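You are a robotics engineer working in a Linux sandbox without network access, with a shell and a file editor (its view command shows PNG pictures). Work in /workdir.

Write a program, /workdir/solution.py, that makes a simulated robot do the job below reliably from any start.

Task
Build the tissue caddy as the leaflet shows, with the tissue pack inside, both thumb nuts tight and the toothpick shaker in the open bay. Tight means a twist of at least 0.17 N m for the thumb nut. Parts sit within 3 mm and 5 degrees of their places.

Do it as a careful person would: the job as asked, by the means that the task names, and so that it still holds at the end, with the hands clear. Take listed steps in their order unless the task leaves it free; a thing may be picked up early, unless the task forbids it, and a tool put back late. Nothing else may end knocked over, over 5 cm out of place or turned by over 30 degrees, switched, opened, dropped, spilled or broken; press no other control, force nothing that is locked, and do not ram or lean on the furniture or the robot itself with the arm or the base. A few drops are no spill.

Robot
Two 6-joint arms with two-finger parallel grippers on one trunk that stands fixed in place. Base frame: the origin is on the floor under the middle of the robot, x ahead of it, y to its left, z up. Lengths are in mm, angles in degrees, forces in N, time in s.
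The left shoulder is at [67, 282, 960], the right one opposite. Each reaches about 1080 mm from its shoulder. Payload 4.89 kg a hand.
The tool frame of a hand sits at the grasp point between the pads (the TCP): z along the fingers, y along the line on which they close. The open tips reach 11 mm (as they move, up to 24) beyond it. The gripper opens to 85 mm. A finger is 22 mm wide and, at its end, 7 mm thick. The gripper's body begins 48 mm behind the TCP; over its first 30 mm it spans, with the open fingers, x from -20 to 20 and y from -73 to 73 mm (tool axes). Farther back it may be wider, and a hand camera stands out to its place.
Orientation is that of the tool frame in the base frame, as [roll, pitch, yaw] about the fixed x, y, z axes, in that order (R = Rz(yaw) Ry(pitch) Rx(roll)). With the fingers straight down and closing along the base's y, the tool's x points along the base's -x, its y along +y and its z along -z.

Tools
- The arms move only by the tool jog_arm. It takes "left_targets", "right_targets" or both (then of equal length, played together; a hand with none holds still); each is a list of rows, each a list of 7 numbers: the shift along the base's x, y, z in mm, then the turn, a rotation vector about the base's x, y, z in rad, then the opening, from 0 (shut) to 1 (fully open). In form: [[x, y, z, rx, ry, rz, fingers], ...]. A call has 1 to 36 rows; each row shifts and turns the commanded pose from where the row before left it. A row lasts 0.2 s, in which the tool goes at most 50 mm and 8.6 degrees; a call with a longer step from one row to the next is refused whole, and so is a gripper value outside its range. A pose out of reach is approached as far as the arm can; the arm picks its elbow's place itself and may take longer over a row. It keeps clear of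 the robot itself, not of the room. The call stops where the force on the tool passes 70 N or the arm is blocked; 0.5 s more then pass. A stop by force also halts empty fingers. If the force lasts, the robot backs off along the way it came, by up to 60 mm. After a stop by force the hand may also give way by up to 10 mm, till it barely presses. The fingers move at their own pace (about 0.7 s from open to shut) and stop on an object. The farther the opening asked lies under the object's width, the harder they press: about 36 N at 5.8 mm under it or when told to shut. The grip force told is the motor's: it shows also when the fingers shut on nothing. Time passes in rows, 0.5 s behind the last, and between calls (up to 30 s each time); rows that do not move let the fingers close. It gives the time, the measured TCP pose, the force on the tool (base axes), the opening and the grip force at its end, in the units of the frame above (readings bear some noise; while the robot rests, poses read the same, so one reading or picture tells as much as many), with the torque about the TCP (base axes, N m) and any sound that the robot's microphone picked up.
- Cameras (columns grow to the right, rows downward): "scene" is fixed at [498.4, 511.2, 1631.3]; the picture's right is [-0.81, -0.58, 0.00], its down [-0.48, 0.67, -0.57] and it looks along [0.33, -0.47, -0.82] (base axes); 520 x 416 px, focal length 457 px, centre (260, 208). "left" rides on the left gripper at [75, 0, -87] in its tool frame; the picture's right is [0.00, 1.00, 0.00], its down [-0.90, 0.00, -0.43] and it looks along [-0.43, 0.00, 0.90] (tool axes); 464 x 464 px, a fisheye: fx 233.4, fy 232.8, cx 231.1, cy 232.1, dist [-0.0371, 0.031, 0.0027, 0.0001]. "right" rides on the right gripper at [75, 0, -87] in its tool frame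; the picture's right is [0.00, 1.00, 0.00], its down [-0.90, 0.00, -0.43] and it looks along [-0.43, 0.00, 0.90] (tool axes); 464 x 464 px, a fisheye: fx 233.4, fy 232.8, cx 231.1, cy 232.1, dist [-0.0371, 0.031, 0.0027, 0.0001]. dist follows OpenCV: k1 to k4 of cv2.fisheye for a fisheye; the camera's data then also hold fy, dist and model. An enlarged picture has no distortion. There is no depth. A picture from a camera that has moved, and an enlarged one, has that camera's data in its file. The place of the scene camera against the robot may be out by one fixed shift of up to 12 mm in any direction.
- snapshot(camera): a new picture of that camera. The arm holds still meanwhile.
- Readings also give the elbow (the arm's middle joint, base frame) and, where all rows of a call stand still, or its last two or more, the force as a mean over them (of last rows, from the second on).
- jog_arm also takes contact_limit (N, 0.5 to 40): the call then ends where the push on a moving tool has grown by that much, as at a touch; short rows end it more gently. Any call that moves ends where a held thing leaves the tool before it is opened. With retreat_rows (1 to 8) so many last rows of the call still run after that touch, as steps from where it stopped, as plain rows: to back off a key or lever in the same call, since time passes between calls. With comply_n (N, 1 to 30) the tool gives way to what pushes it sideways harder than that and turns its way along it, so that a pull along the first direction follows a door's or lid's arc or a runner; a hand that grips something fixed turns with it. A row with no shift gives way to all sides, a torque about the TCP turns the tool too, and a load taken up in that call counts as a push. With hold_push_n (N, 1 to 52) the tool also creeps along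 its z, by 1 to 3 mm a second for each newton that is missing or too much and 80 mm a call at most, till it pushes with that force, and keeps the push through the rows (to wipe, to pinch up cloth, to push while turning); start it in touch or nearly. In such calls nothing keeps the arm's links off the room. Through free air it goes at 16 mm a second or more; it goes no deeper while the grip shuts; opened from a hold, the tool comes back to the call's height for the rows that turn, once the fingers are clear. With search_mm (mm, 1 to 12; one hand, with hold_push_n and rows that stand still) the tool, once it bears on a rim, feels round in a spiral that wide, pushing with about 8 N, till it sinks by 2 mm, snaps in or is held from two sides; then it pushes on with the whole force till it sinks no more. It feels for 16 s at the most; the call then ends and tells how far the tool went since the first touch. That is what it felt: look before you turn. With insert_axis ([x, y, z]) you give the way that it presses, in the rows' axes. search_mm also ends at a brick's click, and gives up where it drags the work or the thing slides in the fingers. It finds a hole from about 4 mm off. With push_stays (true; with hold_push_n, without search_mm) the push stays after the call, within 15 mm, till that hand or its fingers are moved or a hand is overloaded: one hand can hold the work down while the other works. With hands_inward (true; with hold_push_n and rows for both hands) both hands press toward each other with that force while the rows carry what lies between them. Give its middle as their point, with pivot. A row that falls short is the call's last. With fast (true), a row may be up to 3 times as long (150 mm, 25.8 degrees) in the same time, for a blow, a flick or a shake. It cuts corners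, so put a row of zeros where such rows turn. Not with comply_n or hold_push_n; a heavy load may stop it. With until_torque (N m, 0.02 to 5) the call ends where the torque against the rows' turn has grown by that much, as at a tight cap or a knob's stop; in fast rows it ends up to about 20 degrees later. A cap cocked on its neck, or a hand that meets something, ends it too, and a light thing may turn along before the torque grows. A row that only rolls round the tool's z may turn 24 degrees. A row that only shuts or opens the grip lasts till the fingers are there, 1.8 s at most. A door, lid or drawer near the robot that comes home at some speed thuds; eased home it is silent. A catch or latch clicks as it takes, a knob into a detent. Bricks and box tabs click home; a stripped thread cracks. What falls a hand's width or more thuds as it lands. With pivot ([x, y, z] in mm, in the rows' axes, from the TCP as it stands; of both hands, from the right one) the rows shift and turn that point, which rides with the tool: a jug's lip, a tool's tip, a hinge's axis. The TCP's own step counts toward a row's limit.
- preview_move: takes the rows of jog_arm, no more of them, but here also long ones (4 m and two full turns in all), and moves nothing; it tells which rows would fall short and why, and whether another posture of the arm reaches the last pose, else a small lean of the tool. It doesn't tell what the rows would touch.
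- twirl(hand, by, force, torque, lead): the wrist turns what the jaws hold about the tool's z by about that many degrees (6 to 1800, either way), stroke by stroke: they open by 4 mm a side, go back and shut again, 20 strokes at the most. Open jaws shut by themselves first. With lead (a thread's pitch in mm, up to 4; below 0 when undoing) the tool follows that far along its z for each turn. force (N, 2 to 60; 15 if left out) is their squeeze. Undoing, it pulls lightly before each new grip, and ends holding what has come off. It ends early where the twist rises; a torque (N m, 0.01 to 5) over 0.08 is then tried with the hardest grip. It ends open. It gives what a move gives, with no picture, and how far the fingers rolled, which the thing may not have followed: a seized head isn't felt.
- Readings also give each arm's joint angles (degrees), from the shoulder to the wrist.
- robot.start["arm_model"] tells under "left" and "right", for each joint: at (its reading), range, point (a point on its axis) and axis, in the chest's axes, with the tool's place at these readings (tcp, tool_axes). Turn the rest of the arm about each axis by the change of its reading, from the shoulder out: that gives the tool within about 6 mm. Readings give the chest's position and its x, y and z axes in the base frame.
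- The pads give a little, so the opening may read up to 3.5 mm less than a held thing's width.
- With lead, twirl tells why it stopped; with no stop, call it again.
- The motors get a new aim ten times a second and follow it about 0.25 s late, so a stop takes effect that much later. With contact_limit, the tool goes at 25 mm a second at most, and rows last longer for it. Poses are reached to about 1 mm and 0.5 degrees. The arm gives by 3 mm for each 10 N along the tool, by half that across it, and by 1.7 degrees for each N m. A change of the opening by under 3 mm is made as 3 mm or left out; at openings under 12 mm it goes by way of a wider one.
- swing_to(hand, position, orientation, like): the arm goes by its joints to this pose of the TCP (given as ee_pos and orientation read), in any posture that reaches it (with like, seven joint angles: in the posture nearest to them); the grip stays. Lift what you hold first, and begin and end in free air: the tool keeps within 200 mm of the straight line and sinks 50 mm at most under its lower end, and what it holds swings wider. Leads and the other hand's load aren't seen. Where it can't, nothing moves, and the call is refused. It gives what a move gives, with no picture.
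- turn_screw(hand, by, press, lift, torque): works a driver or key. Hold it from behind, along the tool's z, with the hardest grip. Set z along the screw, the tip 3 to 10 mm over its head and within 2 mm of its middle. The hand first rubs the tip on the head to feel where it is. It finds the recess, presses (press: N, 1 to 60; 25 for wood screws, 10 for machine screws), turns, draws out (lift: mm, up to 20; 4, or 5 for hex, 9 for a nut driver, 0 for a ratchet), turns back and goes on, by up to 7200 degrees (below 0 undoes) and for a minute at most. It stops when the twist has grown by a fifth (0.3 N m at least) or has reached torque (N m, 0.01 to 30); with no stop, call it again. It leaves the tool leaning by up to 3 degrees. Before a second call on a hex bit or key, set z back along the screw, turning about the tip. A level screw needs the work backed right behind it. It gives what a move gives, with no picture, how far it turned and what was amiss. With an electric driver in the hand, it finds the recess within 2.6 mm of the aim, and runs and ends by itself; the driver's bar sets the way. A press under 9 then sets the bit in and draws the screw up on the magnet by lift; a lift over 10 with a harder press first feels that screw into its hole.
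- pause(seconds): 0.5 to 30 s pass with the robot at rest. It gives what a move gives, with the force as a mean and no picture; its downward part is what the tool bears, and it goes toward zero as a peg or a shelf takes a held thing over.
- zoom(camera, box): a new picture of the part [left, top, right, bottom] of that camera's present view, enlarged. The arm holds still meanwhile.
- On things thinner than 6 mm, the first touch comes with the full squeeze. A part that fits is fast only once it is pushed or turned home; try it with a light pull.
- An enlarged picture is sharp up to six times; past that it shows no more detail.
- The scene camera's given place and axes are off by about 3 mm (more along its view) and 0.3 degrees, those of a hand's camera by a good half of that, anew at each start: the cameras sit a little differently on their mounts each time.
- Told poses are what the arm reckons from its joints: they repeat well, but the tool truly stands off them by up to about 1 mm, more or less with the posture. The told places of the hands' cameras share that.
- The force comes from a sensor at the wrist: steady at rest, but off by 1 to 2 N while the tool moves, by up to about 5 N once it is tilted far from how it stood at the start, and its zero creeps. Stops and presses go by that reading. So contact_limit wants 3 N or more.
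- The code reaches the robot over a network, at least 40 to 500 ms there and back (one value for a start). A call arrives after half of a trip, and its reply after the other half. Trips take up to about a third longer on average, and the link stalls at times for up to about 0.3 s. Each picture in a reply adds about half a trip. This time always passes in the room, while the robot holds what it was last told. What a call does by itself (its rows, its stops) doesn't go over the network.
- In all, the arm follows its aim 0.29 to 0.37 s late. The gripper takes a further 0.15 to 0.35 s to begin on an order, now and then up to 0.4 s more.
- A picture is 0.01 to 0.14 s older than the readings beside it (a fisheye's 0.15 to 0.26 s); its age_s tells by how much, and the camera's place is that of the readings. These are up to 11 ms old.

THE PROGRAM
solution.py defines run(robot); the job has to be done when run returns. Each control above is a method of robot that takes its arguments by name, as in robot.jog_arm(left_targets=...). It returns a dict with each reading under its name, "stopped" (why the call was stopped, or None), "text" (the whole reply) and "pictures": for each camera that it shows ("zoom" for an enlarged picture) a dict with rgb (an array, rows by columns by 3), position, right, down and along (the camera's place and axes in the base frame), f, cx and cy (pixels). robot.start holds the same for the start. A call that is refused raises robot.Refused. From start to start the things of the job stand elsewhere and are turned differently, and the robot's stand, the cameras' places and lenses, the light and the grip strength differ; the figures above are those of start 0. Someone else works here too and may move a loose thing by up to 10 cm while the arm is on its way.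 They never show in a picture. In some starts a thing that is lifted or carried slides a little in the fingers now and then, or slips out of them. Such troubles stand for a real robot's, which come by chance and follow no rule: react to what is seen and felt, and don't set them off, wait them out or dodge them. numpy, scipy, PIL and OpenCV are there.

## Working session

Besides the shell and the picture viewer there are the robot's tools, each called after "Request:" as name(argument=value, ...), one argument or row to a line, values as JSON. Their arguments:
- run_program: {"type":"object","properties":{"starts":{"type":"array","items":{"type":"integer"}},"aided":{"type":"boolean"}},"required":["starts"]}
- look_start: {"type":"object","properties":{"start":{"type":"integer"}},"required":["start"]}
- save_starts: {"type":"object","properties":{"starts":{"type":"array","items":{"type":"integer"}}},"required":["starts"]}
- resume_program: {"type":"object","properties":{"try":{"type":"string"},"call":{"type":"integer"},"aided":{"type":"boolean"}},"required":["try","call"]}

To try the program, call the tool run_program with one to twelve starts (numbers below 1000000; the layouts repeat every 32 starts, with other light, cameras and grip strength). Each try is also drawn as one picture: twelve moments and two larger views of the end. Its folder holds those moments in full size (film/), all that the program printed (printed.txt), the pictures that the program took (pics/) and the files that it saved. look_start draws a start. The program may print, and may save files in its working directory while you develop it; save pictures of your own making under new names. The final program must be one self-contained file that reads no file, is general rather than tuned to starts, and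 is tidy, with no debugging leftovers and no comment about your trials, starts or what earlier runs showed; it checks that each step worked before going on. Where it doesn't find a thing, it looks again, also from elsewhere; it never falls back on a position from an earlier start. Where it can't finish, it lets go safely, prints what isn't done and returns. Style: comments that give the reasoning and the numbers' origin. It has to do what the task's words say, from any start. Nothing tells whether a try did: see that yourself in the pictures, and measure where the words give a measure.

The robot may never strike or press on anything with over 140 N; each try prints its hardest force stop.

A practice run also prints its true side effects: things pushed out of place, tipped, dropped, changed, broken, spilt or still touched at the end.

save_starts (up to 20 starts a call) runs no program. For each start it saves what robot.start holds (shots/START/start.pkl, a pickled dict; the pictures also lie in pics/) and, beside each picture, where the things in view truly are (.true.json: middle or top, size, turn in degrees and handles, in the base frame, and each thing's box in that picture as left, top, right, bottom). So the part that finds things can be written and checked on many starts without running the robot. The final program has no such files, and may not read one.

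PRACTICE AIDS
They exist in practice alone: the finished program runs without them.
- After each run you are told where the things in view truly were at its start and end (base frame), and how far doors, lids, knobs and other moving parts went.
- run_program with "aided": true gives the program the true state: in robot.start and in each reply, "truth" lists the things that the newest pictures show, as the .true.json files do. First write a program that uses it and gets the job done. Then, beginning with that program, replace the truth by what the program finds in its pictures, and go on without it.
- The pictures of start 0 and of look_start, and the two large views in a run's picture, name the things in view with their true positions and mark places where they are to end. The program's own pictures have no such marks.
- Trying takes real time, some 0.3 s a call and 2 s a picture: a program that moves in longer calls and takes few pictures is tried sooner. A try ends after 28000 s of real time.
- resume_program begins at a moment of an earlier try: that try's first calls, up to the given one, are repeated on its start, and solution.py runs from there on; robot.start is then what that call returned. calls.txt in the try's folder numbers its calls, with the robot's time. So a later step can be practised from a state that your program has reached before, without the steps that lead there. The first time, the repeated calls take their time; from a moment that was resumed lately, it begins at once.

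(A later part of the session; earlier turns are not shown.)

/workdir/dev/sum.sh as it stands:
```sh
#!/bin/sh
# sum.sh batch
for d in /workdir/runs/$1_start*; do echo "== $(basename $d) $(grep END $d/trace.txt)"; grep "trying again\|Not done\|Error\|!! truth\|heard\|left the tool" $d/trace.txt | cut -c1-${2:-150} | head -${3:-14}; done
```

```bash
cd /workdir && cat src/f_handling.py
```

```text
# --------------------------------------------------------------------------------------------
# Picking things up, setting them down and sliding the frame
# --------------------------------------------------------------------------------------------

LEANS = (0, -10, 10, -20, 20, -30, 30, -38, 38)
DROP = 3.0


@dataclasses.dataclass(eq=False)
class Grasp:
    pose: np.ndarray  # the tool's, on the thing
    width: float  # between the pads
    opening: float  # of the jaws that come for it
    cost: float


def usual_grasps(thing, leans=LEANS):
    """Grasps from over a thing's top, leaned about the closing line with the pads no lower for it.

    Best are an upright hand and a deep grip."""
    return [Grasp(hand_pose(np.add(point, Z * 11 * abs(math.sin(math.radians(lean)))), yaw) @ turn(Y * lean)
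                  @ shift(z=-tip_reach(thing.width)), thing.width, thing.opening, abs(lean) + point[2] / 2)
            for point, yaw in thing.grips for lean in leans]


def pinches(thing, ups, closing, leans):
    """Grasps across a fallen thing that keep the pads' corners off the table, with either of ups up."""
    width, grasps = np.ptp(thing.shape.corners @ closing), []
    for lean in leans * int(width < 75):
        approach = -carry(turn(closing * lean), ups[0])
        tips = thing.shape.middle + 8 * approach + Z * 2 * (thing.shape is NUT)
        # So that even a nut is held well enough, it may drop the last 3 mm into its new rest.
        for up, gap in zip(ups, (1.6, 1.6 - DROP)):
            corner = tips @ up - 11 * np.linalg.norm(np.cross(approach, up))
            tips = tips + up * max(0, (thing.shape.corners @ up).min() + gap - corner)
        for across in (closing, -closing):
            pose = shift(*(tips - tip_reach(width) * approach))
            pose[:3, :3] = np.column_stack([np.cross(across, approach), across, approach])
            grasps.append(Grasp(pose, width, min(width + 16, 85), abs(lean)))
    return grasps


def level_directions(thing):
    """The directions that are level in a fallen thing's rest, and square to its sides."""
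    if thing.round:
        return [heading(yaw) for yaw in range(0, 360, 30)] if thing.up[2] == -1 else [unit(np.cross(thing.up, Z))]
    return [axis for axis in (X, Y, Z) if not axis @ thing.up]


def carrying_grasps(thing):
    """Grasps to move a thing just as it lies."""
    if thing.fallen:
        grasps = [grasp for closing in level_directions(thing) for grasp in pinches(thing, [thing.up], closing, LEANS)]
    else:
        grasps = usual_grasps(thing)
    # With the pads a little to one side, the hand also gets at a nut that lies against something.
    return grasps + [Grasp(grasp.pose @ shift(x=side), grasp.width, grasp.opening, grasp.cost + 40)
                     for grasp in grasps for side in (-5, 5) if thing.shape is NUT]


def next_ups(thing):
    """The ways up that lead a fallen thing toward upright, each by a quarter turn at the most."""
    if thing.up[2] > -0.9 and np.ptp(thing.shape.corners @ unit(np.cross(thing.up, Z))) < 75:
        return [Z]
    return level_directions(thing) if thing.round else [X, -X]


def squared(thing, arm):
    """A gripped thing's pose once the pads have set its sides upright between them."""
    closing, up, pivot = arm.pose[:3, 1], thing.pose[:3, :3] @ thing.up, carry(arm.pose, Z * 14)
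    lean = unit(np.cross(closing, up)) * math.degrees(math.asin(closing @ up))
    return shift(*pivot) @ turn(lean) @ shift(*-pivot) @ thing.pose


def laid_at(thing, spot):
    """Poses for a thing on a spot: turned much as it is now, or any way if it has fallen."""
    yaws = range(0, 360, 30) if thing.fallen and thing.up[2] > -1 else (0, -30, 30)
    return [laid(thing.shape, turn(Z * yaw) @ thing.pose, thing.up, spot) for yaw in yaws]


def footprint(points):
    """Points round the outline of a thing's shadow on the table, 12 mm apart at the most."""
    ring = cv2.approxPolyDP(cv2.convexHull(np.float32(points[:, :2])), 1.0, True)[:, 0]
    return np.concatenate([np.linspace(a, b, math.ceil(np.linalg.norm(b - a) / 12), endpoint=False)
                           for a, b in zip(ring, np.roll(ring, 1, 0))])


def cheapest_ways(tolls, home):
    """The cost from one cell of a grid to each other, and a function that gives the cells on the way."""
    cells, links = np.arange(tolls.size).reshape(tolls.shape), []
    for step in np.ndindex(3, 3, 3):
        here = cells[1:-1, 1:-1, 1:-1].ravel()
        there = np.roll(cells, np.subtract(step, 1), (0, 1, 2))[1:-1, 1:-1, 1:-1].ravel()
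        free = np.isfinite(tolls.flat[there]) & (here != there)
        links.append((tolls.flat[there[free]] * math.dist(step, (1, 1, 1)), here[free], there[free]))
    prices, heres, theres = map(np.concatenate, zip(*links))
    costs, before = dijkstra(csr_matrix((prices, (heres, theres)), (tolls.size,) * 2), indices=home,
                             return_predecessors=True)

    def way_to(cell):
        return [cell] if cell == home else way_to(before[cell]) + [cell]

    return costs.reshape(tolls.shape), way_to


class Handler(Bench):

    def room_for_hand(self, pose, opening, *skipped):
        """The hand's gap to the things; below 0 also where it comes within 1.5 mm of the table."""
        hand = gripper(opening)
        if over_table(hand, pose) < 1.5 or over_table(hand, pose @ shift(z=-15)) < 10:
            return -1.0
        return clearance(hand, pose, self.solids(*skipped))

    def choose_grasp(self, thing, grasps, goals, release=None, ignored=None, start=None):
        """The best (arm, grasp, goal) that works where the thing is and at one of its goals, or None.

        A goal is a list of the poses that the thing passes through."""
        start, options = thing.pose if start is None else start, []
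        for arm in self.arms:
            for grasp in grasps:
                here = start @ grasp.pose
                if not (arm.reaches(here, 12) and arm.reaches(shift(z=70) @ here)):
                    continue
                for goal in goals:
                    poses = [pose @ grasp.pose for pose in goal]
                    if arm.reaches(poses[-1]) and all(arm.reaches(shift(z=70) @ pose) for pose in poses):
                        rolls = [arm.posture(pose)[1] for pose in [here] + poses]
                        if np.abs(np.diff(rolls[1:])).max(initial=0) < 90:
                            # An easy wrist and the nearer arm are better.
                            cost = grasp.cost + np.abs(rolls).max() / 15 - arm.side * here[1, 3] / 25
                            options.append((cost, arm, grasp, goal))
        best, least = None, np.inf
        for cost, arm, grasp, goal in sorted(options, key=lambda option: option[0]):
            if cost >= least:
                break
            stages = [(start, grasp.opening), (goal[-1], release or grasp.opening)]
            stages += [(pose, grasp.width) for pose in goal[:-1:2]]
            room = 30
            if thing is self.frame:
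                room = 4 + clearance(gripper(grasp.opening), grasp.pose, [(FRAME, np.eye(4))])
            for pose, opening in stages:
                if room > 1:
                    room = min(room, self.room_for_hand(pose @ grasp.pose, opening, thing, ignored))
            cost += 3 * max(0, 10 - room)
            if room > 1 and cost < least:
                best, least = (arm, grasp, goal), cost
        return best

    def grip(self, thing, choose):
        """Closes a hand on a thing where choose() says; gives (arm, goal), or None without a grasp."""
        for attempt in range(4):
            choice = choose()
            if not choice:
                return None
            arm, grasp, goal = choice
            self.doubted.add(thing)
            self.park(self.other(arm))
            before, arm.grasp, arm.opening = thing.pose, grasp, grasp.opening
            self.travel(arm, before @ grasp.pose @ shift(z=-100))
            if not self.look_at(thing, arm):
                raise Trouble(f"the {thing.name} isn't where it was")
            if distance(before, thing.pose) > 10 or angle_between(before[:3, 0], thing.pose[:3, 0]) > 6:
                continue
            pose = thing.pose @ grasp.pose
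            arm.expect(arm.move(pose @ shift(z=-45), rest=1))
            if not arm.move(pose, speed=5, contact_limit=5):
                arm.set_opening(grasp.width - 7)  # which gives the full squeeze
                # The jaws have centred it, and somebody may have moved it as they came.
                face = NUT_FACE if thing in self.nuts else None
                if arm.holds() and (thing.fallen or self.look_at(thing, arm, face, ON_LEVEL) or attempt > 1):
                    if distance(thing.pose @ grasp.pose, arm.pose) < 6:
                        thing.origin = thing.pose
                        thing.put_at(thing.pose if thing is self.frame else squared(thing, arm), arm)
                        return arm, goal
            arm.set_opening(grasp.opening)
            arm.move(arm.pose @ shift(z=-100))
        raise Trouble(f"the {thing.name} can't be gripped")

    def lift(self, arm):
        """Slowly and straight up, so that the thing takes nothing along."""
        arm.expect(arm.move(shift(z=24) @ arm.pose, speed=8))

    def release(self, arm, thing, opening, carrier=None):
        thing.put_at(thing.pose, carrier)
        arm.set_opening(opening)
        arm.expect(arm.move(shift(z=30) @ arm.pose, speed=15))

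    def lower(self, arm, depth, limit=4, pace=3):
        """Goes straight down till something is touched; gives how far the tool went."""
        height, count = arm.pose[2, 3], math.ceil(depth / pace)
        arm.jog([np.r_[0, 0, -depth / count, 0, 0, 0]] * count, contact_limit=limit)
        if self.carried(arm) and not arm.holds():
            raise Trouble(f"the {arm.name} hand lost what it held")
        return height - arm.pose[2, 3]

    def free_spots(self, thing, keep_clear=()):
        """Places on the table where a thing has room around it and both hands can't miss it."""
        others = np.concatenate([carry(pose, shape.skin)[:, :2] for shape, pose in self.solids(thing) + list(keep_clear)])
        radius, spots = np.linalg.norm((thing.points() - thing.middle)[:, :2], axis=1).max(), []
        for spot in table_grid((self.edge + radius + 25, 860), (-480, 481), TABLE, 20).reshape(-1, 3):
            room = np.linalg.norm(others - spot[:2], axis=1).min() - radius
            inside = any(shape.gap(pose, spot + Z * 14) < 0 for shape, pose in self.solids(thing) + list(keep_clear))
            if room > 25 and not inside and max(arm.posture(hand_pose(spot + Z * 100))[0] for arm in self.arms) > 40:
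                spots.append((np.linalg.norm(spot[:2] - thing.pose[:2, 3]) + 8 * max(0, 60 - room), spot))
        return [spot for _, spot in sorted(spots, key=lambda pair: pair[0])]

    def set_down(self, arm, thing, goal):
        """Lowers a held thing that is near its goal onto the table, and sees where it has come to rest."""
        arm.expect(arm.move(shift(z=26) @ goal @ inv(thing.local)))  # it may have slid by 15 mm
        self.lower(arm, 29)
        self.release(arm, thing, arm.grasp.opening)
        thing.put_at(goal)
        arm.expect(arm.move(arm.drawn_in(arm.pose @ shift(z=-60))))
        self.find_again(thing)

    def carry_to(self, arm, thing, goal):
        self.park(self.other(arm))
        self.travel(arm, shift(z=26) @ goal @ inv(thing.local))
        self.set_down(arm, thing, goal)

    def put_away(self, arm, thing):
        """Frees a hand: what it holds goes to the nearest free place that it can get to."""
        for spot in self.free_spots(thing):
            for goal in laid_at(thing, spot):
                pose = shift(z=DROP) @ goal @ inv(thing.local)
                if (arm.reaches(pose) and arm.reaches(shift(z=70) @ pose)
                        and self.room_for_hand(pose, arm.grasp.opening, thing) > 5):
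                    return self.carry_to(arm, thing, goal)
        raise Trouble(f"there is no place to put the {thing.name} down")

    def set_aside(self, thing, keep_clear=(), suits=lambda pose: True):
        """Moves a thing to a free, handy place on the table."""
        def choose():
            grasps = carrying_grasps(thing)
            choices = (self.choose_grasp(thing, grasps, [[goal] for goal in laid_at(thing, spot) if suits(goal)])
                       for spot in self.free_spots(thing, keep_clear)[::3])
            return next(filter(None, choices), None)

        held = self.grip(thing, choose)
        if not held:
            raise Trouble(f"there is no way to move the {thing.name}")
        arm, (goal,) = held
        self.lift(arm)
        self.carry_to(arm, thing, goal)

    def choose_tipping(self, thing, start):
        """An (arm, grasp, goal) that tips a fallen thing over on the spot, one rest nearer to upright.

        The hand takes it leaning one way and lets go leaning the other way. It can lean by 53
        degrees with its camera on top, and by 37 with the camera underneath."""
        for up in next_ups(thing) * int(over_table(thing.shape, start) < 1):
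            angle, closing = angle_between(thing.up, up), unit(np.cross(thing.up, up))
            grasps = pinches(thing, [thing.up, up], closing, (0.41 * angle, 0.59 * angle))
            goal = shift(z=DROP) @ laid(thing.shape, start, up, carry(start, thing.shape.middle))
            if choice := self.choose_grasp(thing, grasps, [[goal]], start=start):
                return choice
        return None

    def stand_up(self, thing):
        """Tips a fallen thing till it is upright, first moving it if it has no room for that."""
        for _ in range(6):
            if not thing.fallen:
                return
            if held := self.grip(thing, lambda: self.choose_tipping(thing, thing.pose)):
                arm, (goal,) = held
                self.lift(arm)
                self.set_down(arm, thing, shift(z=-DROP) @ goal)
            else:
                self.set_aside(thing, suits=lambda pose: self.choose_tipping(thing, pose))
        raise Trouble(f"the {thing.name} can't be set upright")

    def awkwardness(self, places):
        """How far a hand must lean to work on a frame at these (x, y, yaw); inf beyond 20 degrees.

        The arm on the rack's side must reach the panels' seats, and the other one the rest."""
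        first, worst = self.nearer_arm(self.rack.middle), 0
        seats = [(first, seat, True) for seats in PANEL_SEATS.values() for seat in seats]
        seats += [(self.other(first), seat, True) for seat in (PACK_SEAT, SHAKER_SEAT)]
        seats += [(self.other(first), shift(*at), False) for at in STUDS]
        turns = np.exp(1j * np.radians(places[..., 2]))
        for arm, seat, may_lean in seats:
            out = places[..., 0] + 1j * places[..., 1] + turns * complex(*seat[:2, 3]) - complex(*arm.base[:2])
            lack = np.abs(out) + 14 - arm.upright_reach(TABLE + 170)  # a hand hovers that high
            gain = arm.hand * np.abs((out / np.abs(out) / turns / complex(*seat[:2, 0])).real) * may_lean
            worst = np.maximum(worst, np.degrees(lack / (gain + 1e-6)))
        return np.where(worst <= 20, worst, np.inf)

    def plan_slide(self):
        """The easiest way for the frame to a place where it can be worked on.

        Gives its poses on the way and the loose things that stand in that way."""
        start, loose = self.frame.pose, [self.pack, self.shaker, *self.nuts]
        steps = np.stack(np.meshgrid(np.arange(-40, 6), np.arange(-22, 23), np.arange(-12, 13), indexing="ij"), -1)
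        places = steps * (10, 10, 8) + (*start[:2, 3], yaw_of(start))
        home = np.flatnonzero(~steps.any(-1))[0]
        middles, turns = places[..., 0] + 1j * places[..., 1], np.exp(1j * np.radians(places[..., 2]))
        overhang = self.edge + 119 * np.abs(turns.real) + 54 * np.abs(turns.imag) - middles.real
        tolls, cramped, gaps = np.where(overhang > 20, np.inf, 1.0), 0, {}
        for thing in self.things():
            if thing is not self.frame and thing.local is not None:
                gap = np.full(middles.shape, np.inf)
                for point in footprint(thing.points()):
                    local = (complex(*point) - middles) / turns
                    gap = np.minimum(gap, np.hypot(np.maximum(np.abs(local.real) - 119, 0),
                                                   np.maximum(np.abs(local.imag) - 54, 0)))
                # 14 mm covers the errors of the survey and the frame's give in the jaws.
                gaps[thing] = gap - min(14, max(gap.flat[home] - 1, 0.1))
                tolls += np.where(gaps[thing] < 0, 2.5 if thing in loose else np.inf, np.maximum(0, 2 - gap / 15))
                cramped += np.where(gaps[thing] < 0, 3, np.maximum(0, 40 - gap) / 8)
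        costs, way_to = cheapest_ways(tolls, home)
        costs += cramped + np.abs(steps[..., 2]) / 2 + 12 * np.sqrt(self.awkwardness(places))
        costs += np.where(overhang > -5, np.inf, np.maximum(0, overhang + 20) / 4)
        if np.isinf(costs.min()):
            raise Trouble("there is no way to bring the frame within reach")
        way = way_to(costs.argmin())
        poses = [place(x, y, TABLE, yaw) for x, y, yaw in places.reshape(-1, 3)[way]]
        return poses, [thing for thing in loose if gaps[thing].flat[way].min() < 0]

    def bring_frame(self):
        """Slides the frame by a post to where the hands reach all its seats from above.

        Lifted by a post it would swing down in the pads, so it stays on the table."""
        def choose():
            poses, blocking = self.plan_slide()
            for count in range(len(poses), 3 * (len(poses) > 3), -3):  # a part of the way is a gain, too
                choice = not blocking and self.choose_grasp(self.frame, usual_grasps(self.frame), [poses[:count]])
                if choice:
                    return choice
            return None

        def lean(pose):
            return self.awkwardness(np.r_[pose[:2, 3], yaw_of(pose)])

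        enough = 0
        for _ in range(10):
            if lean(self.frame.pose) <= enough:
                return
            poses, blocking = self.plan_slide()
            enough = lean(poses[-1]) + 3
            if blocking:
                self.set_aside(blocking[0], [(FRAME, pose) for pose in poses])
            elif len(poses) < 2:
                return
            elif held := self.grip(self.frame, choose):
                arm, way = held
                arm.glide([pose @ inv(self.frame.local) for pose in way[1:]])
                self.release(arm, self.frame, self.frame.opening)
                self.find_again(self.frame)
        raise Trouble("the frame can't be brought within reach")
```

```bash
cd /workdir && cat src/g_build.py src/z_run.py dev/trace.py dev/z_drop.py dev/ed.py
```

```text
# --------------------------------------------------------------------------------------------
# The leaflet's steps
# --------------------------------------------------------------------------------------------

# Where a part is tried, along and across: as measured, and then about one clearance to each side.
NEAR_MISSES = ((0, 0), (0, 0.8), (0, -0.8), (1.4, 0), (-1.4, 0))
NUT_RUN = 5.0  # a nut that the thread has just taken stands this high over the lid


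def either_way(seat):
    return [seat, seat @ turn(Z * 180)]


def any_way(seat):
    return [seat @ turn(Z * yaw) for yaw in range(0, 360, 30)]


class Builder(Handler):

    def pick(self, thing, seats, leans=LEANS):
        """Lifts a thing in a grasp that suits one of the seats, unless a hand holds it already."""
        def choose(ignored=None):
            goals = [[self.frame.pose @ shift(z=thing.short_of) @ seat] for seat in seats]
            return self.choose_grasp(thing, usual_grasps(thing, leans), goals, thing.release, ignored)

        for _ in range(4):
            if thing.carrier in self.arms:
                return thing.carrier
            self.stand_up(thing)
            if held := self.grip(thing, choose):
                arm, (goal,) = held
                thing.seat = min(seats, key=lambda seat: np.abs(self.frame.pose @ seat - goal)[:3, :3].sum())
                self.lift(arm)
                continue
            # Either something stands in the hand's way, or the thing needs a handier place.
            for other in (*self.nuts, self.shaker, self.pack):
                if other is not thing and other.carrier is None and (choice := choose(other)):
                    _, grasp, (goal,) = choice
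                    self.set_aside(other, [(gripper(thing.opening), pose @ grasp.pose) for pose in (thing.pose, goal)])
                    break
            else:
                self.set_aside(thing)
        raise Trouble(f"no grasp of the {thing.name} suits its place")

    def watch(self, arm, thing):
        """Brings the other hand's camera to where it sees a thing and the frame from the side."""
        watcher, target, options = self.other(arm), thing.pose[:3, 3], []
        for azimuth in watcher.side * np.arange(47.5, 174, 12.5):  # on its own side, away from the other arm
            for elevation in (32, 45):
                pose = view_pose(target - Z * 15, azimuth, elevation, 320)
                if watcher.reaches(pose) and clearance(gripper(85), pose, [arm.solid()] + self.solids(), 50) > 40:
                    hidden = self.hidden_share(thing, pose, [arm.solid()] + self.solids(thing))
                    # The holder's camera looks along the thing, so this one should look across.
                    askew = abs(abs(wrap(2 * (azimuth - yaw_and_lean(arm.pose)[0]))) / 2 - 70)
                    options.append((100 * hidden + askew + elevation / 3 + distance(watcher.pose, pose) / 30, pose))
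        if not options:
            raise Trouble(f"the {thing.name} can't be watched")
        return min(options, key=lambda option: option[0])[1]

    def measure(self, arm, thing):
        """Fits a held thing and the frame under it to a picture from each hand.

        Seen together in one picture, their relative pose is free of the arms' own errors."""
        near = carry(self.frame.pose, self.frame.shape.skin)
        near = np.r_[thing.points(), near[np.linalg.norm(near[:, :2] - thing.middle[:2], axis=1) < 125]]
        side = self.view(self.other(arm), self.watch(arm, thing), near)
        pictures, others = [self.photograph(arm, near), side], self.solids(thing, self.frame)
        self.park(self.other(arm))
        pads, slid = arm.pose @ shift(z=14), [shift(z=-slide) @ thing.pose for slide in (0, 6, 12)]
        part = best_fit(thing.shape, slid, thing.play, pictures, self.solids(thing), (14, 6, 3), pads)
        frame = Fit(self.frame.shape, self.frame.pose, (10, 10, 0.7, 0.1, 0.1, 5))
        fit_outlines([frame, part], pictures, others, (16, 8, 4, 2), shaky=[side], shake=(1.5, 1.5, 1.5, 0.1, 0.1, 0.1))
        if frame.share < 0.5 or part.share < 0.4:
            raise Trouble(f"the {thing.name} can't be made out over the frame")
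        self.frame.seen_at(frame.pose)
        thing.put_at(self.frame.pose @ inv(frame.pose) @ part.pose, arm)

    def over_seat(self, thing, height, offset=(0, 0)):
        """The hand's pose that holds a thing so high over its seat."""
        return self.frame.pose @ thing.seat @ shift(*offset, height) @ inv(thing.local)

    def put_in(self, arm, thing):
        """Lines a thing up over its seat, lowers it and lets go once it is down."""
        height = STUD_TIP + 8 - thing.seat[2, 3]
        hover = self.over_seat(thing, height + 14)  # it may have slid by that much
        if thing is self.lid:  # right over the frame, it would hide the frame from the camera
            across = unit((thing.middle - arm.pose[:3, 3]) @ arm.pose[:3, 1] * hover[:3, 1])
            hover = arm.drawn_in(shift(*(70 * across)) @ hover)
        self.park(self.other(arm))
        self.travel(arm, hover, rest=2)
        self.measure(arm, thing)
        if not arm.reaches(self.over_seat(thing, height), 1):
            raise Trouble(f"the seat of the {thing.name} is out of reach")
        way = height - thing.short_of
        for offset in NEAR_MISSES:
            arm.expect(arm.move(self.over_seat(thing, height, offset), speed=15, rest=2))
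            arm.settle(self.over_seat(thing, height, offset), thing.limits, thing.local[:3, 3])
            lack = way - self.lower(arm, way + (0 if thing.short_of else 7))
            if lack < 14:  # it is past the tops of the posts and studs
                break
        if abs(lack) > 5:
            raise Trouble(f"the {thing.name} doesn't go home")
        # Had somebody moved the frame meanwhile, the thing would now stand beside its seat.
        before = self.frame.pose
        if thing is not self.lid and not (self.look_at(self.frame, arm, None, ON_LEVEL, (8, 4, 2))
                                          and distance(before, self.frame.pose) < 4):
            raise Trouble("the frame has moved")
        self.frame.put_at(before)
        self.release(arm, thing, thing.release, self.frame)
        thing.put_at(self.frame.pose @ thing.seat, self.frame)
        if thing.short_of:
            self.press_home(arm, thing)
        arm.expect(arm.move(arm.drawn_in(shift(z=70) @ arm.pose), rest=2))
        if not self.look_at(thing, arm, thing.top, ON_LEVEL, (8, 4, 2)):
            raise Trouble(f"the {thing.name} isn't seen in its place")

    def press_home(self, arm, panel):
        """Presses on a panel with the shut fingertips; where they come to rest tells its height."""
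        arm.set_opening(0)
        above = over_table(gripper(0), arm.pose) - FLOOR - PANEL_HEIGHT
        above -= self.lower(arm, above + 7, limit=6)
        arm.expect(arm.move(shift(z=20) @ arm.pose, speed=15))
        arm.set_opening(panel.opening)
        if abs(above) > 4:
            raise Trouble(f"the {panel.name} isn't down")

    def sits(self, thing, seats):
        """Whether a thing was last seen in one of its seats."""
        if thing.carrier in self.arms:
            return False
        for seat in seats:
            error = inv(self.frame.pose @ seat) @ thing.pose
            off = carry(error, thing.shape.middle) - thing.shape.middle
            turned = angle_between(error[:3, 2], Z) if thing.round else np.linalg.norm(steps_of(error)[3:])
            if np.linalg.norm(off[:2]) < thing.slack and abs(off[2]) < thing.slack and turned < 5:
                thing.put_at(self.frame.pose @ seat, self.frame)
                return True
        return False

    def fit(self, thing, seats):
        if not self.sits(thing, seats):
            self.put_in(self.pick(thing, seats), thing)
        if not self.sits(thing, seats):
            raise Trouble(f"the {thing.name} doesn't sit in its place")
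        if thing is self.lid:  # from now on it is seen as a part of the frame
            self.frame.shape, self.lid.local, self.lid.carrier = CLOSED_FRAME, None, None

    def start_nut(self, arm, nut):
        """Sets a nut on its stud and turns it till the thread has taken it."""
        # A right-hand thread wants a clockwise turn, so the wrist begins near its other end.
        hover = self.over_seat(nut, 28)
        yaw = yaw_and_lean(hover)[0] + arm.posture(hover)[1] + 140
        self.park(self.other(arm))
        self.travel(arm, hand_pose(hover[:3, 3], yaw), rest=2)
        seat = self.frame.pose @ nut.seat
        picture = self.photograph(arm, carry(seat, STUD.corners), 20)
        guesses = [shift(i, j) @ seat for i in (-4, 0, 4) for j in (-4, 0, 4)]
        stud = best_fit(STUD, guesses, (5, 5, 0.1, 0.01, 0.01, 0.01), [picture], [(NUT, nut.pose)], (14, 6, 2))
        if stud.share < 0.5 or stud.count < 12:
            raise Trouble("the stud can't be made out")
        self.frame.put_at(shift(*(stud.pose - seat)[:2, 3]) @ self.frame.pose)
        goal = hand_pose((stud.pose + arm.pose - nut.pose)[:3, 3] + Z * 20, yaw)
        arm.expect(arm.move(goal, rest=2))
        arm.settle(goal, nut.limits, nut.local[:3, 3])
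        free, held = arm.force[2], nut.local
        self.lower(arm, 17, limit=3, pace=2)
        # From here on it must not be lifted unless it proves loose: the caddy would come along.
        nut.put_at(self.frame.pose @ shift(z=NUT_RUN) @ nut.seat, self.frame)
        arm.expect(arm.jog([np.radians([0, 0, 0, 0, 0, -8])] * 34, hold_push_n=3))
        # On the thread, a short pull meets the weight of the caddy's corner, which is 4 N.
        arm.expect(arm.jog([np.r_[0, 0, 1.2, 0, 0, 0]] * 4 + [np.zeros(6)] * 4))
        if free - arm.force[2] < 1.8:
            nut.carrier, nut.local = arm, held
            raise Trouble("the thread doesn't take the thumb nut")
        arm.expect(arm.jog([np.r_[0, 0, -3.6, 0, 0, 0], np.zeros(6)]))
        self.release(arm, nut, nut.opening, self.frame)

    def tighten(self, nut):
        """Runs a nut down its thread, 1 mm a turn, and twists it well past the task's 0.17 N m."""
        seat = self.frame.pose @ nut.seat
        arm = min(self.arms, key=lambda arm: (arm.posture(hand_pose(nut.middle))[0] < 8, distance(arm.pose, seat)))
        self.park(self.other(arm))
        arm.opening, yaw = nut.opening, arm.posture(hand_pose(nut.middle))[2]
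        self.travel(arm, hand_pose(nut.middle + Z * 45, yaw), rest=2)
        left = np.clip(nut.pose[2, 3] - seat[2, 3], 0, NUT_RUN)
        if not (self.look_at(nut, arm, None, ON_LEVEL) and self.near_seat(nut)):
            raise Trouble("the thumb nut isn't seen on its stud")
        axis = nut.pose[:2, 3]
        for _ in range(7):
            # The pads cover the nut's whole rim, and stay 3 mm clear of the lid as it comes down.
            arm.set_opening(nut.release)
            arm.expect(arm.move(hand_pose((*axis, seat[2, 3] + max(left + 2.5, 3.5) + tip_reach(nut.width)), yaw),
                                speed=8, rest=1))
            reply = self.link.call("twirl", hand=arm.name, by=1500, lead=1.0, torque=0.23)
            arm.opening, why, yaw = arm.width, reply["stopped"] or "", yaw_and_lean(arm.pose)[0]
            left = max(0, left - reply["fingers rolled"] / 360)
            nut.put_at(shift(z=left) @ seat, self.frame)
            slipped_at = re.search(r"about ([\d.]+) N m", why)
            if "torque asked for" in why or slipped_at and float(slipped_at[1]) >= 0.18:
                return self.release(arm, nut, nut.release, self.frame)
            if "nothing" in why:
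                raise Trouble("the thumb nut came off its stud")
        raise Trouble("the thumb nut doesn't get tight")

    def fit_nut(self, nut, stud):
        seats = any_way(shift(*stud, RIM + LID_THICKNESS))
        if nut.carrier in self.arms or not self.near_seat(nut):
            self.start_nut(self.pick(nut, seats, leans=(0,)), nut)
        self.tighten(nut)

    def recover(self, start_afresh):
        """After a mishap: gets the hands clear, and looks for whatever may be out of place."""
        for arm in self.arms:
            for thing in self.carried(arm):
                if thing is self.frame or not arm.holds():
                    thing.put_at(thing.pose)
            if not self.carried(arm) and arm.opening < arm.width - 1:
                arm.set_opening(arm.width + 9)
            if arm.pose[2, 3] < TABLE + 190:
                arm.expect(arm.move(arm.drawn_in(shift(z=TABLE + 190 - arm.pose[2, 3]) @ arm.pose), speed=12))
        for thing in self.things():
            if thing.carrier in self.arms:
                if start_afresh:
                    self.put_away(thing.carrier, thing)
            elif thing.local is not None and (thing is self.frame or thing in self.doubted):
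                self.find_again(thing)

    def persist(self, step, *arguments):
        """Does a step, and tries again after any mishap."""
        self.doubted.clear()
        for attempt in range(7):
            try:
                if attempt:
                    self.recover(start_afresh=attempt % 3 == 0)
                return step(*arguments)
            except Trouble as trouble:
                reason = trouble
                print("trying again:", reason)
        raise reason

    def steps(self):
        """The job as (what it gets done, function, arguments), in the leaflet's order."""
        yield "finding the parts", self.survey
        yield "finding the panels", self.read_rack
        yield "bringing the frame within reach", self.bring_frame
        for arm in self.arms[::-1]:
            yield "measuring the frame", self.calibrate, arm
        for kind in ("cross", "pack", "long", "short"):
            if kind == "pack":
                yield "the tissue pack", self.fit, self.pack, either_way(PACK_SEAT)
            for panel, seat in zip([p for p in self.panels if p.name.startswith(kind)], PANEL_SEATS.get(kind, ())):
                yield f"the {kind} panels", self.fit, panel, either_way(seat)
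        yield "the lid", self.fit, self.lid, either_way(LID_SEAT)
        for nut, stud in zip(self.nuts, STUDS):
            yield "the thumb nuts", self.fit_nut, nut, stud
        yield "the shaker", self.fit, self.shaker, any_way(SHAKER_SEAT)

    def finish(self):
        """Leaves the hands empty and clear."""
        for arm in self.arms:
            for thing in self.carried(arm):
                if arm.holds() and thing is not self.frame:
                    self.put_away(arm, thing)
            self.park(arm)


def run(robot):
    builder = Builder(robot)
    for name, step, *arguments in builder.steps():
        try:
            builder.persist(step, *arguments)
        except Trouble as trouble:
            print(f"Not done: {name} and all that follows it in the leaflet, because {trouble}.")
            break
    builder.finish()
import pickle, time, traceback
np.set_printoptions(precision=2, suppress=True, linewidth=190)
_tf=[]
def print(*a,file=None):
    if not _tf: _tf.append(open('trace.txt','w'))
    _tf[0].write(' '.join(map(str,a))+'\n'); _tf[0].flush()
PICS=[]; LINK=[None]; TRUTH={}
def sp(T): return "None" if T is None else f"({T[0,3]:.2f},{T[1,3]:.2f},{T[2,3]:.2f}) yaw {yaw_of(T):.2f} tilt {angle_between(T[:3,2],Z):.2f}"
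def tnow(): return f"[{LINK[0].n} {LINK[0].state['t']:.0f}s]"
REPLIES=[]; REPLAY=[]
def dump(): pickle.dump(PICS,open('log.pkl','wb')); pickle.dump(REPLIES,open('replies.pkl','wb'))
def show(a,tag=''):
    L=a.link.state; h=a.name
    print(f"  {tnow()} {tag} {h}",L[h+'_ee_pos'],L[h+'_orientation'],'F',L[h+'_contact_force'],'T',L[h+'_torque'],'w',L[h+'_gripper_width'],L[h+'_gripper_force'])
def note(r): return ' | '.join(l for l in r['text'].split('\n') if l.strip() and not l.startswith(('left_','right_','chest','t:','left joints','right joints')))
_call=Link.call
def call(self,name,**k):
    LINK[0]=self; self.n=getattr(self,'n',0)+1
    if REPLAY:
        nm,r=REPLAY.pop(0)
        if nm!=name: raise RuntimeError(f'replay out of step at {self.n}: {name} for {nm}')
        self.state.update(r)
        if not REPLAY: print('---- live ----')
    else: r=_call(self,name,**k)
    REPLIES.append((name,r))
    if name=='zoom' and r.get('truth') and JOB[0]: compare(r['truth'])
    if name!='zoom':
        t=note(r)
        if r.get('stopped') or name!='jog_arm' or 'sound' in t.lower() or 'short' in t.lower(): print('   ',tnow(),name,'>>',t.replace('the force on the tool changed by as much as was asked; the commanded pose now lies on the row\'s line, as far along as the tool got','TOUCH')[:330])
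    return r
Link.call=call
NAMES={'caddy frame':'frame','slotted lid':'lid','toothpick shaker':'shaker','panel stand':'rack'}; SAID={}
def compare(truth):
    for t in truth:
        TRUTH[t['name'],tuple(t['centre'])]=t
        n=NAMES.get(t['name'],t['name']); c=np.array(t['centre']); mine=[x for x in JOB[0].things() if x.name==n and x.local is not None and n!='leaflet']
        if not mine: continue
        x=min(mine,key=lambda x:np.linalg.norm(carry(x.pose,x.shape.middle)-c)); d=c-carry(x.pose,x.shape.middle)
        if n in('rack','frame'): d[2]=0
        if x.carrier is JOB[0].frame and np.linalg.norm(d)<7: continue
        dy=(t['yaw']-yaw_of(x.pose)+45)%90-45 if len(x.yaws)>1 else 0
        if (np.linalg.norm(d)>5 or abs(dy)>3 or abs(t.get('tilt',0)-angle_between(x.pose[:3,2],Z))>4) and (n,*c) not in SAID:
            SAID[(n,*c)]=1; print('      !! truth',n,c,'yaw',t['yaw'],'tilt',t.get('tilt'),'off',d,f'{dy:.0f}')
_ph=Arm.photograph
def ph(self,*a,**k):
    p=_ph(self,*a,**k); p.id=len(PICS)
    PICS.append(dict(rgb=p.rgb,f=p.f,centre=p.centre,told=p.told,pose=p.pose,white=self.white,hand=self.pose,w=self.width,arm=self.name,call=self.link.n,truth=self.link.state.get('truth'),
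        things=[(t.name,t.pose) for t in JOB[0].things() if t.local is not None] if JOB[0] else []))
    return p
Arm.photograph=ph
key=lambda s:s.colour.replace(' ','')+f'{s.size:.0f}'+'c'*(len(s.pieces)>10)
JOB=[None]; QUIET=[0]
_fit=fit_outlines
def fit_outlines(fits,pictures,*a,**k):
    G=[f.pose for f in fits]; r=_fit(fits,pictures,*a,**k)
    if not QUIET[0]:
        for f,g in zip(fits,G): print(f"      fit {f.shape.colour}{f.shape.size:.0f} p{[p.id for p in pictures]} {f.share:.2f} n{f.count} d",steps_of(inv(f.axes)@f.pose@inv(f.local)),steps_of(r) if k.get('shaky') and f is fits[0] else '')
        for p in pictures: PICS[p.id]['fits']=[(key(f.shape),f.pose) for f in fits]; PICS[p.id]['pose2']=p.pose
    return r
_loc=locate
def locate(shape,rests,pictures,*a,**k):
    QUIET[0]=1; F=_loc(shape,rests,pictures,*a,**k); QUIET[0]=0
    print(f"      locate {shape.colour}{shape.size:.0f} p{[p.id for p in pictures]}",[f"{f.pose[0,3]:.0f},{f.pose[1,3]:.0f},{f.pose[2,3]:.0f},{yaw_of(f.pose):.0f} s{f.score:.2f} {f.share:.2f}" for f in F[:3]]); return F
def wrapm(cls,name,post=None):
    if not hasattr(cls,name): return
    f=getattr(cls,name)
    def g(self,*a,**k):
        d=' '.join(getattr(x,'name','') or (f'{x:.1f}' if isinstance(x,(int,float)) else '') for x in a)
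        if LINK[0] and not post: print(tnow(),name,d)
        r=f(self,*a,**k)
        if post: post(self,a,r,d)
        return r
    setattr(cls,name,g)
_best=best_fit
def best_fit(shape,guesses,loose,pictures,*a,**k):
    q=QUIET[0]; QUIET[0]=1; f=_best(shape,guesses,loose,pictures,*a,**k); QUIET[0]=q
    if not q:
        print(f"      best {shape.colour}{shape.size:.0f} p{[p.id for p in pictures]} {f.share:.2f} n{f.count} d",steps_of(inv(f.axes)@f.pose@inv(guesses[len(guesses)//2 if len(guesses)>5 else 0])@f.axes))
        for p in pictures: PICS[p.id]['fits']=[(key(shape),f.pose)]
    return f
wrapm(Builder,'calibrate',lambda s,a,r,d:print('   mount',steps_of(a[0].mount),sp(s.frame.pose)))
wrapm(Builder,'put_in',lambda s,a,r,d:print('   MISFIT',a[1].name,steps_of(shift(*-a[1].shape.middle)@inv(s.frame.pose@a[1].seat)@a[1].pose@shift(*a[1].shape.middle))[[0,1,5]]))
_ex=Arm.jog
def jog(self,rows,**k):
    r=_ex(self,rows,**k)
    if len(rows)==8 and rows[0][2]==1.2: show(self,'PULL')
    return r
Arm.jog=jog
wrapm(Builder,'find_again',lambda s,a,r,d:print('   found',sp(a[0].pose)))
for n in 'survey read_rack calibrate find_again set_aside put_away bring_frame fit fit_nut recover tighten press_home stand_up'.split(): wrapm(Builder,n)
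wrapm(Handler,'lower',lambda s,a,r,d:show(a[0],f'lower {d} -> {r:.1f}'))
wrapm(Arm,'set_opening',lambda s,a,r,d:show(s,f'opening {d}'))
wrapm(Arm,'settle',lambda s,a,r,d:print('  ',tnow(),'settled',steps_of(shift(*-a[2])@inv(a[0])@s.pose@shift(*a[2]))))
wrapm(Builder,'measure',lambda s,a,r,d:a[1].carrier is a[0] and print('   in hand',steps_of(a[1].local@DOWN if a[1].local[0,0]<0 else a[1].local@turn(X*180)),'frame',sp(s.frame.pose)))
wrapm(Arm,'glide',lambda s,a,r,d:show(s,'glide'))
wrapm(Handler,'choose_grasp',lambda s,a,r,d:r and not QUIET[0] and print('   grasp',d,r[0].name,(a[0].pose@r[1].pose)[:3,3],yaw_and_lean(a[0].pose@r[1].pose),'goal',sp(r[2][-1])))
_init=Bench.__init__
def init(self,robot): _init(self,robot); JOB[0]=self; LINK[0]=self.link; self.link.n=0
Bench.__init__=init
_run=run
def run(robot):
    t0=time.process_time()
    if robot.start['t']>0:
        import glob
        old=pickle.load(open(glob.glob('/workdir/runs/'+open('/workdir/tmp/resume.txt').read().strip()+'*/replies.pkl')[0],'rb'))
        n=min(range(len(old)),key=lambda k:abs(old[k][1]['t']-robot.start['t']))
        REPLAY.extend(old[1:n+1])
        class R:
            start=old[0][1]
            def __getattr__(s,name,robot=robot): return getattr(robot,name)
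        robot=R()
    REPLIES.append(('start',robot.start))
    try: _run(robot)
    except Exception: print(traceback.format_exc()[-700:])
    print('END',tnow(),len(PICS),'pictures, cpu',round(time.process_time()-t0)); dump()
def quiet(cls,name,post):
    f=getattr(cls,name)
    def g(self,*a,**k):
        q=QUIET[0]; QUIET[0]=1
        try: r=f(self,*a,**k)
        finally: QUIET[0]=q
        if not q: post(self,a,r)
        return r
    setattr(cls,name,g)
quiet(Builder,'examine',lambda s,a,r:print('   examined',r,sp(a[0].pose),'p',len(PICS)-3))
quiet(Builder,'choose_tipping',lambda s,a,r:r and a[1] is a[0].local and print('   tipping',r[0].name,yaw_and_lean(a[0].pose@r[1].pose),'to',sp(r[2][-1])))
# injected slips: DROPS maps a thing's name to the travel calls' (count, share of rows)
DROPS={}
_tr=Bench.travel
def travel(self,arm,goal,rest=1):
    load=self.carried(arm); plan=load and DROPS.get(load[0].name)
    if plan and np.linalg.norm((goal-arm.pose)[:2,3])>60:
        share=plan.pop(0)
        if share is not None:
            oj=arm.jog
            def cut(rows,**k):
                del arm.jog
                n=max(1,int(len(rows)*share)); keep=arm.opening; op=min(85,arm.width+16)
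                R=[[*map(float,r),(keep if i<max(0,n-2) else op)/85 if keep>0 or i>=max(0,n-2) else 0.0] for i,r in enumerate(rows[:n+2][:36])]
                arm.link.call('jog_arm',**{arm.name+'_targets':R}); arm.link.call('pause',seconds=1); arm.set_opening(keep)
                print('INJECTED drop of',load[0].name,f'{share:.2f}',arm.pose[:3,3]); return 'the held thing left the tool'
            arm.jog=cut
    return _tr(self,arm,goal,rest)
Bench.travel=travel

def run(robot):
    builder = Builder(robot)
    rng=np.random.default_rng(int(robot.start['left_ee_pos'][0]*10))
    for name,n in WHAT.items(): DROPS[name]=[rng.uniform(.3,.95) if k else None for k in n]
    for name, step, *arguments in builder.steps():
        if SKIP and step==builder.fit and any(s in arguments[0].name for s in SKIP): continue
        try:
            builder.persist(step, *arguments)
        except Trouble as trouble:
            print(f"Not done: {name} and all that follows it in the leaflet, because {trouble}.")
            break
    builder.finish()
def sub(f,a,b,n=1):
    f=f if '/' in f else __import__('glob').glob(f'/workdir/src/{f}_*.py')[0]
    s=open(f).read(); assert s.count(a)>=1,(f,a); open(f,'w').write(s.replace(a,b) if n==0 else s.replace(a,b,n))
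def between(f,a,b,new):
    f=f if '/' in f else __import__('glob').glob(f'/workdir/src/{f}_*.py')[0]
    s=open(f).read(); i=s.index(a); j=s.index(b,i+1) if b else len(s); open(f,'w').write(s[:i]+new+s[j:])
```

```bash
cd /workdir && dev/sum.sh 024 170 20
```

```text
== 024_start1 END [215 471s] 78 pictures, cpu 11
      !! truth shaker [751. -19. 783.] yaw 64.0 tilt 0 off [-2.01 -6.16 -0.  ] 0
      !! truth cross panel [936. 333. 779.] yaw -24.0 tilt 0 off [-3.81 -0.75  3.26] 0
      !! truth long panel [949. 362. 779.] yaw -24.0 tilt 0 off [-3.87 -0.96  3.26] 0
trying again: the right arm was stopped: the held thing left the tool
      !! truth shaker [ -98. 1242.   20.] yaw -61.0 tilt 90 off [-785.18 1441.21 -892.3 ] 0
      !! truth shaker [ -69. 1193.   20.] yaw 121.0 tilt 90 off [-756.18 1392.21 -892.3 ] 0
trying again: the shaker is lost
trying again: the shaker is lost
trying again: the shaker is lost
trying again: the shaker is lost
trying again: the shaker is lost
trying again: the shaker is lost
Not done: bringing the frame within reach and all that follows it in the leaflet, because the shaker is lost.
== 024_start10 END [173 556s] 69 pictures, cpu 647
trying again: the left arm was stopped: the held thing left the tool
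      !! truth thumb nut [730. 131. 763.] yaw -34.0 tilt 180 off [ -32.89   69.81 -113.3 ] 0
trying again: there is no way to move the thumb nut
trying again: the thumb nut isn't where it was
trying again: the thumb nut isn't where it was
trying again: the thumb nut isn't where it was
trying again: there is no way to move the thumb nut
trying again: the thumb nut isn't where it was
Not done: the thumb nuts and all that follows it in the leaflet, because the thumb nut isn't where it was.
== 024_start4 END [216 482s] 78 pictures, cpu 10
trying again: the right arm was stopped: the held thing left the tool
      !! truth shaker [275. 208.  20.] yaw -94.0 tilt 90 off [-429.7    27.73 -788.6 ] 0
trying again: the shaker is lost
trying again: the shaker is lost
trying again: the shaker is lost
trying again: the shaker is lost
trying again: the shaker is lost
trying again: the shaker is lost
Not done: bringing the frame within reach and all that follows it in the leaflet, because the shaker is lost.
== 024_start5 END [235 827s] 65 pictures, cpu 37
      !! truth tissue pack [ 733. -321.  765.] yaw -42.0 tilt 0 off [-1.8  -2.52  4.  ] -1
trying again: the right arm was stopped: the held thing left the tool
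      !! truth thumb nut [ 730. -158.  833.] yaw -3.0 tilt 0 off [-25.68 -13.28 -43.7 ] 0
      !! truth frame [703. -50. 787.] yaw 111.0 tilt 0 off [-2.24 -1.02  0.  ] -3
      !! truth thumb nut [ 778. -133.  833.] yaw 94.0 tilt 0 off [-6.81 -4.69  1.  ] 0
trying again: the left arm was stopped: the held thing left the tool
      !! truth shaker [964. 219. 760.] yaw 84.0 tilt 90 off [ 150.76   75.7  -152.17] 0
== 024_start6 END [479 1378s] 149 pictures, cpu 60
trying again: the left arm was stopped: the held thing left the tool
      !! truth thumb nut [723. 107. 747.] yaw -75.0 tilt 0 off [ -19.34    7.22 -129.59] 0
      !! truth frame [743. -22. 787.] yaw -128.0 tilt 0 off [-27.76   3.47   0.  ] -14
trying again: the stud can't be made out
trying again: the right arm was stopped: the held thing left the tool
      !! truth thumb nut [ 748. -244.  751.] yaw 171.0 tilt 84 off [  18.45   65.98 -194.5 ] 0
    [285 950s] pause >> heard: thud
trying again: the right arm was stopped: the held thing left the tool
      !! truth shaker [286. -54.  20.] yaw -113.0 tilt 90 off [-407.02   37.19 -892.2 ] 0
trying again: the shaker is lost
trying again: the shaker is lost
trying again: the shaker is lost
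trying again: the shaker is lost
trying again: the shaker is lost
trying again: the shaker is lost
Not done: the shaker and all that follows it in the leaflet, because the shaker is lost.
== 024_start8 END [216 468s] 78 pictures, cpu 10
      !! truth tissue pack [ 816. -324.  765.] yaw -71.0 tilt 0 off [-1.44  3.06  4.  ] -1
trying again: the right arm was stopped: the held thing left the tool
      !! truth shaker [ 672. -500.   20.] yaw 150.0 tilt 90 off [ -12.52 -199.99 -874.9 ] 0
trying again: the shaker is lost
trying again: the shaker is lost
trying again: the shaker is lost
trying again: the shaker is lost
trying again: the shaker is lost
trying again: the shaker is lost
Not done: bringing the frame within reach and all that follows it in the leaflet, because the shaker is lost.
```

```bash
cd /workdir && tail -80 runs/024_start10/trace.txt | cut -c1-220
```

```text
[107 321s] recover 
[108 324s] find_again frame
      best walnut273 p[38, 39] 0.90 n542 d [-0.02 -0.21  0.28 -0.02  0.03 -0.01]
      best walnut273 p[38, 39] 0.08 n50 d [17.03  2.64  0.17 -0.    0.   -4.46]
   found (763.55,54.46,738.50) yaw 102.17 tilt 0.00
[112 332s] find_again thumb nut
      best dull brass36 p[40, 41] 0.92 n47 d [-0.07  0.6  -0.2  -0.   -0.    3.66]
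      best dull brass36 p[40, 41] 0.00 n0 d [0. 0. 0. 0. 0. 0.]
      best brass36 p[40, 41] 0.00 n0 d [ 0. -0. -0.  0. -0. -0.]
      best dull brass36 p[40, 41] 0.92 n47 d [-0.35  0.75 -0.34 -1.1  -3.16  9.06]
      best dull brass36 p[40, 41] 0.00 n0 d [0. 0. 0. 0. 0. 0.]
      best brass36 p[40, 41] 0.27 n10 d [-11.62  11.56  -3.75  12.25   1.86  22.04]
   examined True (729.11,130.80,771.00) yaw -68.37 tilt 180.00 p 42
   found (729.11,130.80,771.00) yaw -68.37 tilt 180.00
[122 365s] fit_nut thumb nut 
[122 365s] stand_up thumb nut
[122 365s] set_aside thumb nut
   grasp thumb nut   left [724.9  134.14 783.63] (-38.36967164554494, array([-12.41, -15.68,   0.  ])) goal (708.50,240.00,755.00) yaw -38.37 tilt 180.00
      best dull brass36 p[45] 0.00 n0 d [ 0.  0.  0.  0. -0.  0.]
trying again: the thumb nut isn't where it was
[124 374s] recover 
[125 376s] find_again frame
      best walnut273 p[46, 47] 0.91 n547 d [ 0.07  0.03  0.13 -0.02  0.03  0.03]
      best walnut273 p[46, 47] 0.05 n33 d [  5.27 -23.09  -0.07   0.    -0.   -17.57]
   found (763.64,54.51,738.50) yaw 102.20 tilt 0.00
[129 385s] find_again thumb nut
      best dull brass36 p[48, 49] 0.92 n47 d [-0.36  0.41 -0.24 -0.    0.   -3.8 ]
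      best dull brass36 p[48, 49] 0.00 n0 d [0. 0. 0. 0. 0. 0.]
      best brass36 p[48, 49] 0.00 n0 d [ 0.  0.  0. -0.  0. -0.]
      best dull brass36 p[48, 49] 0.94 n47 d [-0.53  0.83 -0.6  -2.96 -1.69 -0.18]
      best dull brass36 p[48, 49] 0.00 n0 d [0. 0. 0. 0. 0. 0.]
      best brass36 p[48, 49] 0.03 n1 d [-9.15 10.42 -2.91  0.22  0.17 -0.03]
   examined True (729.03,130.75,771.00) yaw 82.78 tilt 180.00 p 50
   found (729.03,130.75,771.00) yaw 82.78 tilt 180.00
[139 418s] fit_nut thumb nut 
[139 418s] stand_up thumb nut
[139 418s] set_aside thumb nut
   grasp thumb nut   left [724.75 134.   783.63] (-37.2234793149079, array([-12.1 , -15.93,   0.  ])) goal (708.50,240.00,755.00) yaw 112.78 tilt 180.00
      best dull brass36 p[53] 0.00 n0 d [ 0.  0.  0.  0. -0. -0.]
trying again: the thumb nut isn't where it was
[141 426s] recover 
[142 429s] find_again frame
      best walnut273 p[54, 55] 0.91 n545 d [-0.08 -0.13  0.38 -0.03  0.02 -0.03]
      best walnut273 p[54, 55] 0.06 n39 d [ 12.54   2.5   -0.06   0.     0.   -12.15]
   found (763.58,54.40,738.50) yaw 102.17 tilt 0.00
[146 437s] find_again thumb nut
      best dull brass36 p[56, 57] 0.88 n45 d [-0.03  0.3  -0.4  -0.   -0.    6.09]
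      best dull brass36 p[56, 57] 0.00 n0 d [0. 0. 0. 0. 0. 0.]
      best brass36 p[56, 57] 0.06 n3 d [-15.62  19.48  -0.03   0.     0.    -0.07]
      best dull brass36 p[56, 57] 0.84 n42 d [-0.44  0.15 -1.29  0.59 -4.24 -8.06]
      best dull brass36 p[56, 57] 0.00 n0 d [0. 0. 0. 0. 0. 0.]
      best brass36 p[56, 57] 0.00 n0 d [ 0.  0. -0. -0. -0.  0.]
   examined True (729.21,130.77,771.00) yaw 153.55 tilt 180.00 p 58
   found (729.21,130.77,771.00) yaw 153.55 tilt 180.00
[156 470s] fit_nut thumb nut 
[156 470s] stand_up thumb nut
[156 470s] set_aside thumb nut
trying again: there is no way to move the thumb nut
[156 470s] recover 
[156 470s] find_again frame
      best walnut273 p[61, 62] 0.90 n544 d [ 0.15 -0.02  0.05 -0.02  0.04  0.03]
      best walnut273 p[61, 62] 0.07 n43 d [ 13.61   6.1    0.11   0.     0.   -10.28]
   found (763.76,54.39,738.50) yaw 102.20 tilt 0.00
[160 509s] find_again thumb nut
      best dull brass36 p[63, 64] 0.92 n47 d [-0.28  0.35 -0.38 -0.    0.    0.56]
      best dull brass36 p[63, 64] 0.00 n0 d [0. 0. 0. 0. 0. 0.]
      best brass36 p[63, 64] 0.07 n3 d [-17.19   8.85  -0.02   0.    -0.    -0.09]
      best dull brass36 p[63, 64] 0.94 n48 d [-0.3   0.46 -1.05 -1.63 -1.23 11.73]
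      best dull brass36 p[63, 64] 0.00 n0 d [0. 0. 0. 0. 0. 0.]
      best brass36 p[63, 64] 0.07 n3 d [ 2.2  13.72 -2.43  0.05  0.02 -0.07]
   examined True (729.31,130.94,771.00) yaw 29.65 tilt 180.00 p 65
   found (729.31,130.94,771.00) yaw 29.65 tilt 180.00
[170 542s] fit_nut thumb nut 
[170 542s] stand_up thumb nut
[170 542s] set_aside thumb nut
   grasp thumb nut   left [722.53 134.91 783.63] (-30.35353498553738, array([-15.16, -25.89,   0.  ])) goal (628.50,100.00,755.00) yaw 29.65 tilt 180.00
      best dull brass36 p[68] 0.00 n0 d [ 0. -0.  0.  0.  0.  0.]
trying again: the thumb nut isn't where it was
Not done: the thumb nuts and all that follows it in the leaflet, because the thumb nut isn't where it was.
END [173 556s] 69 pictures, cpu 647
```

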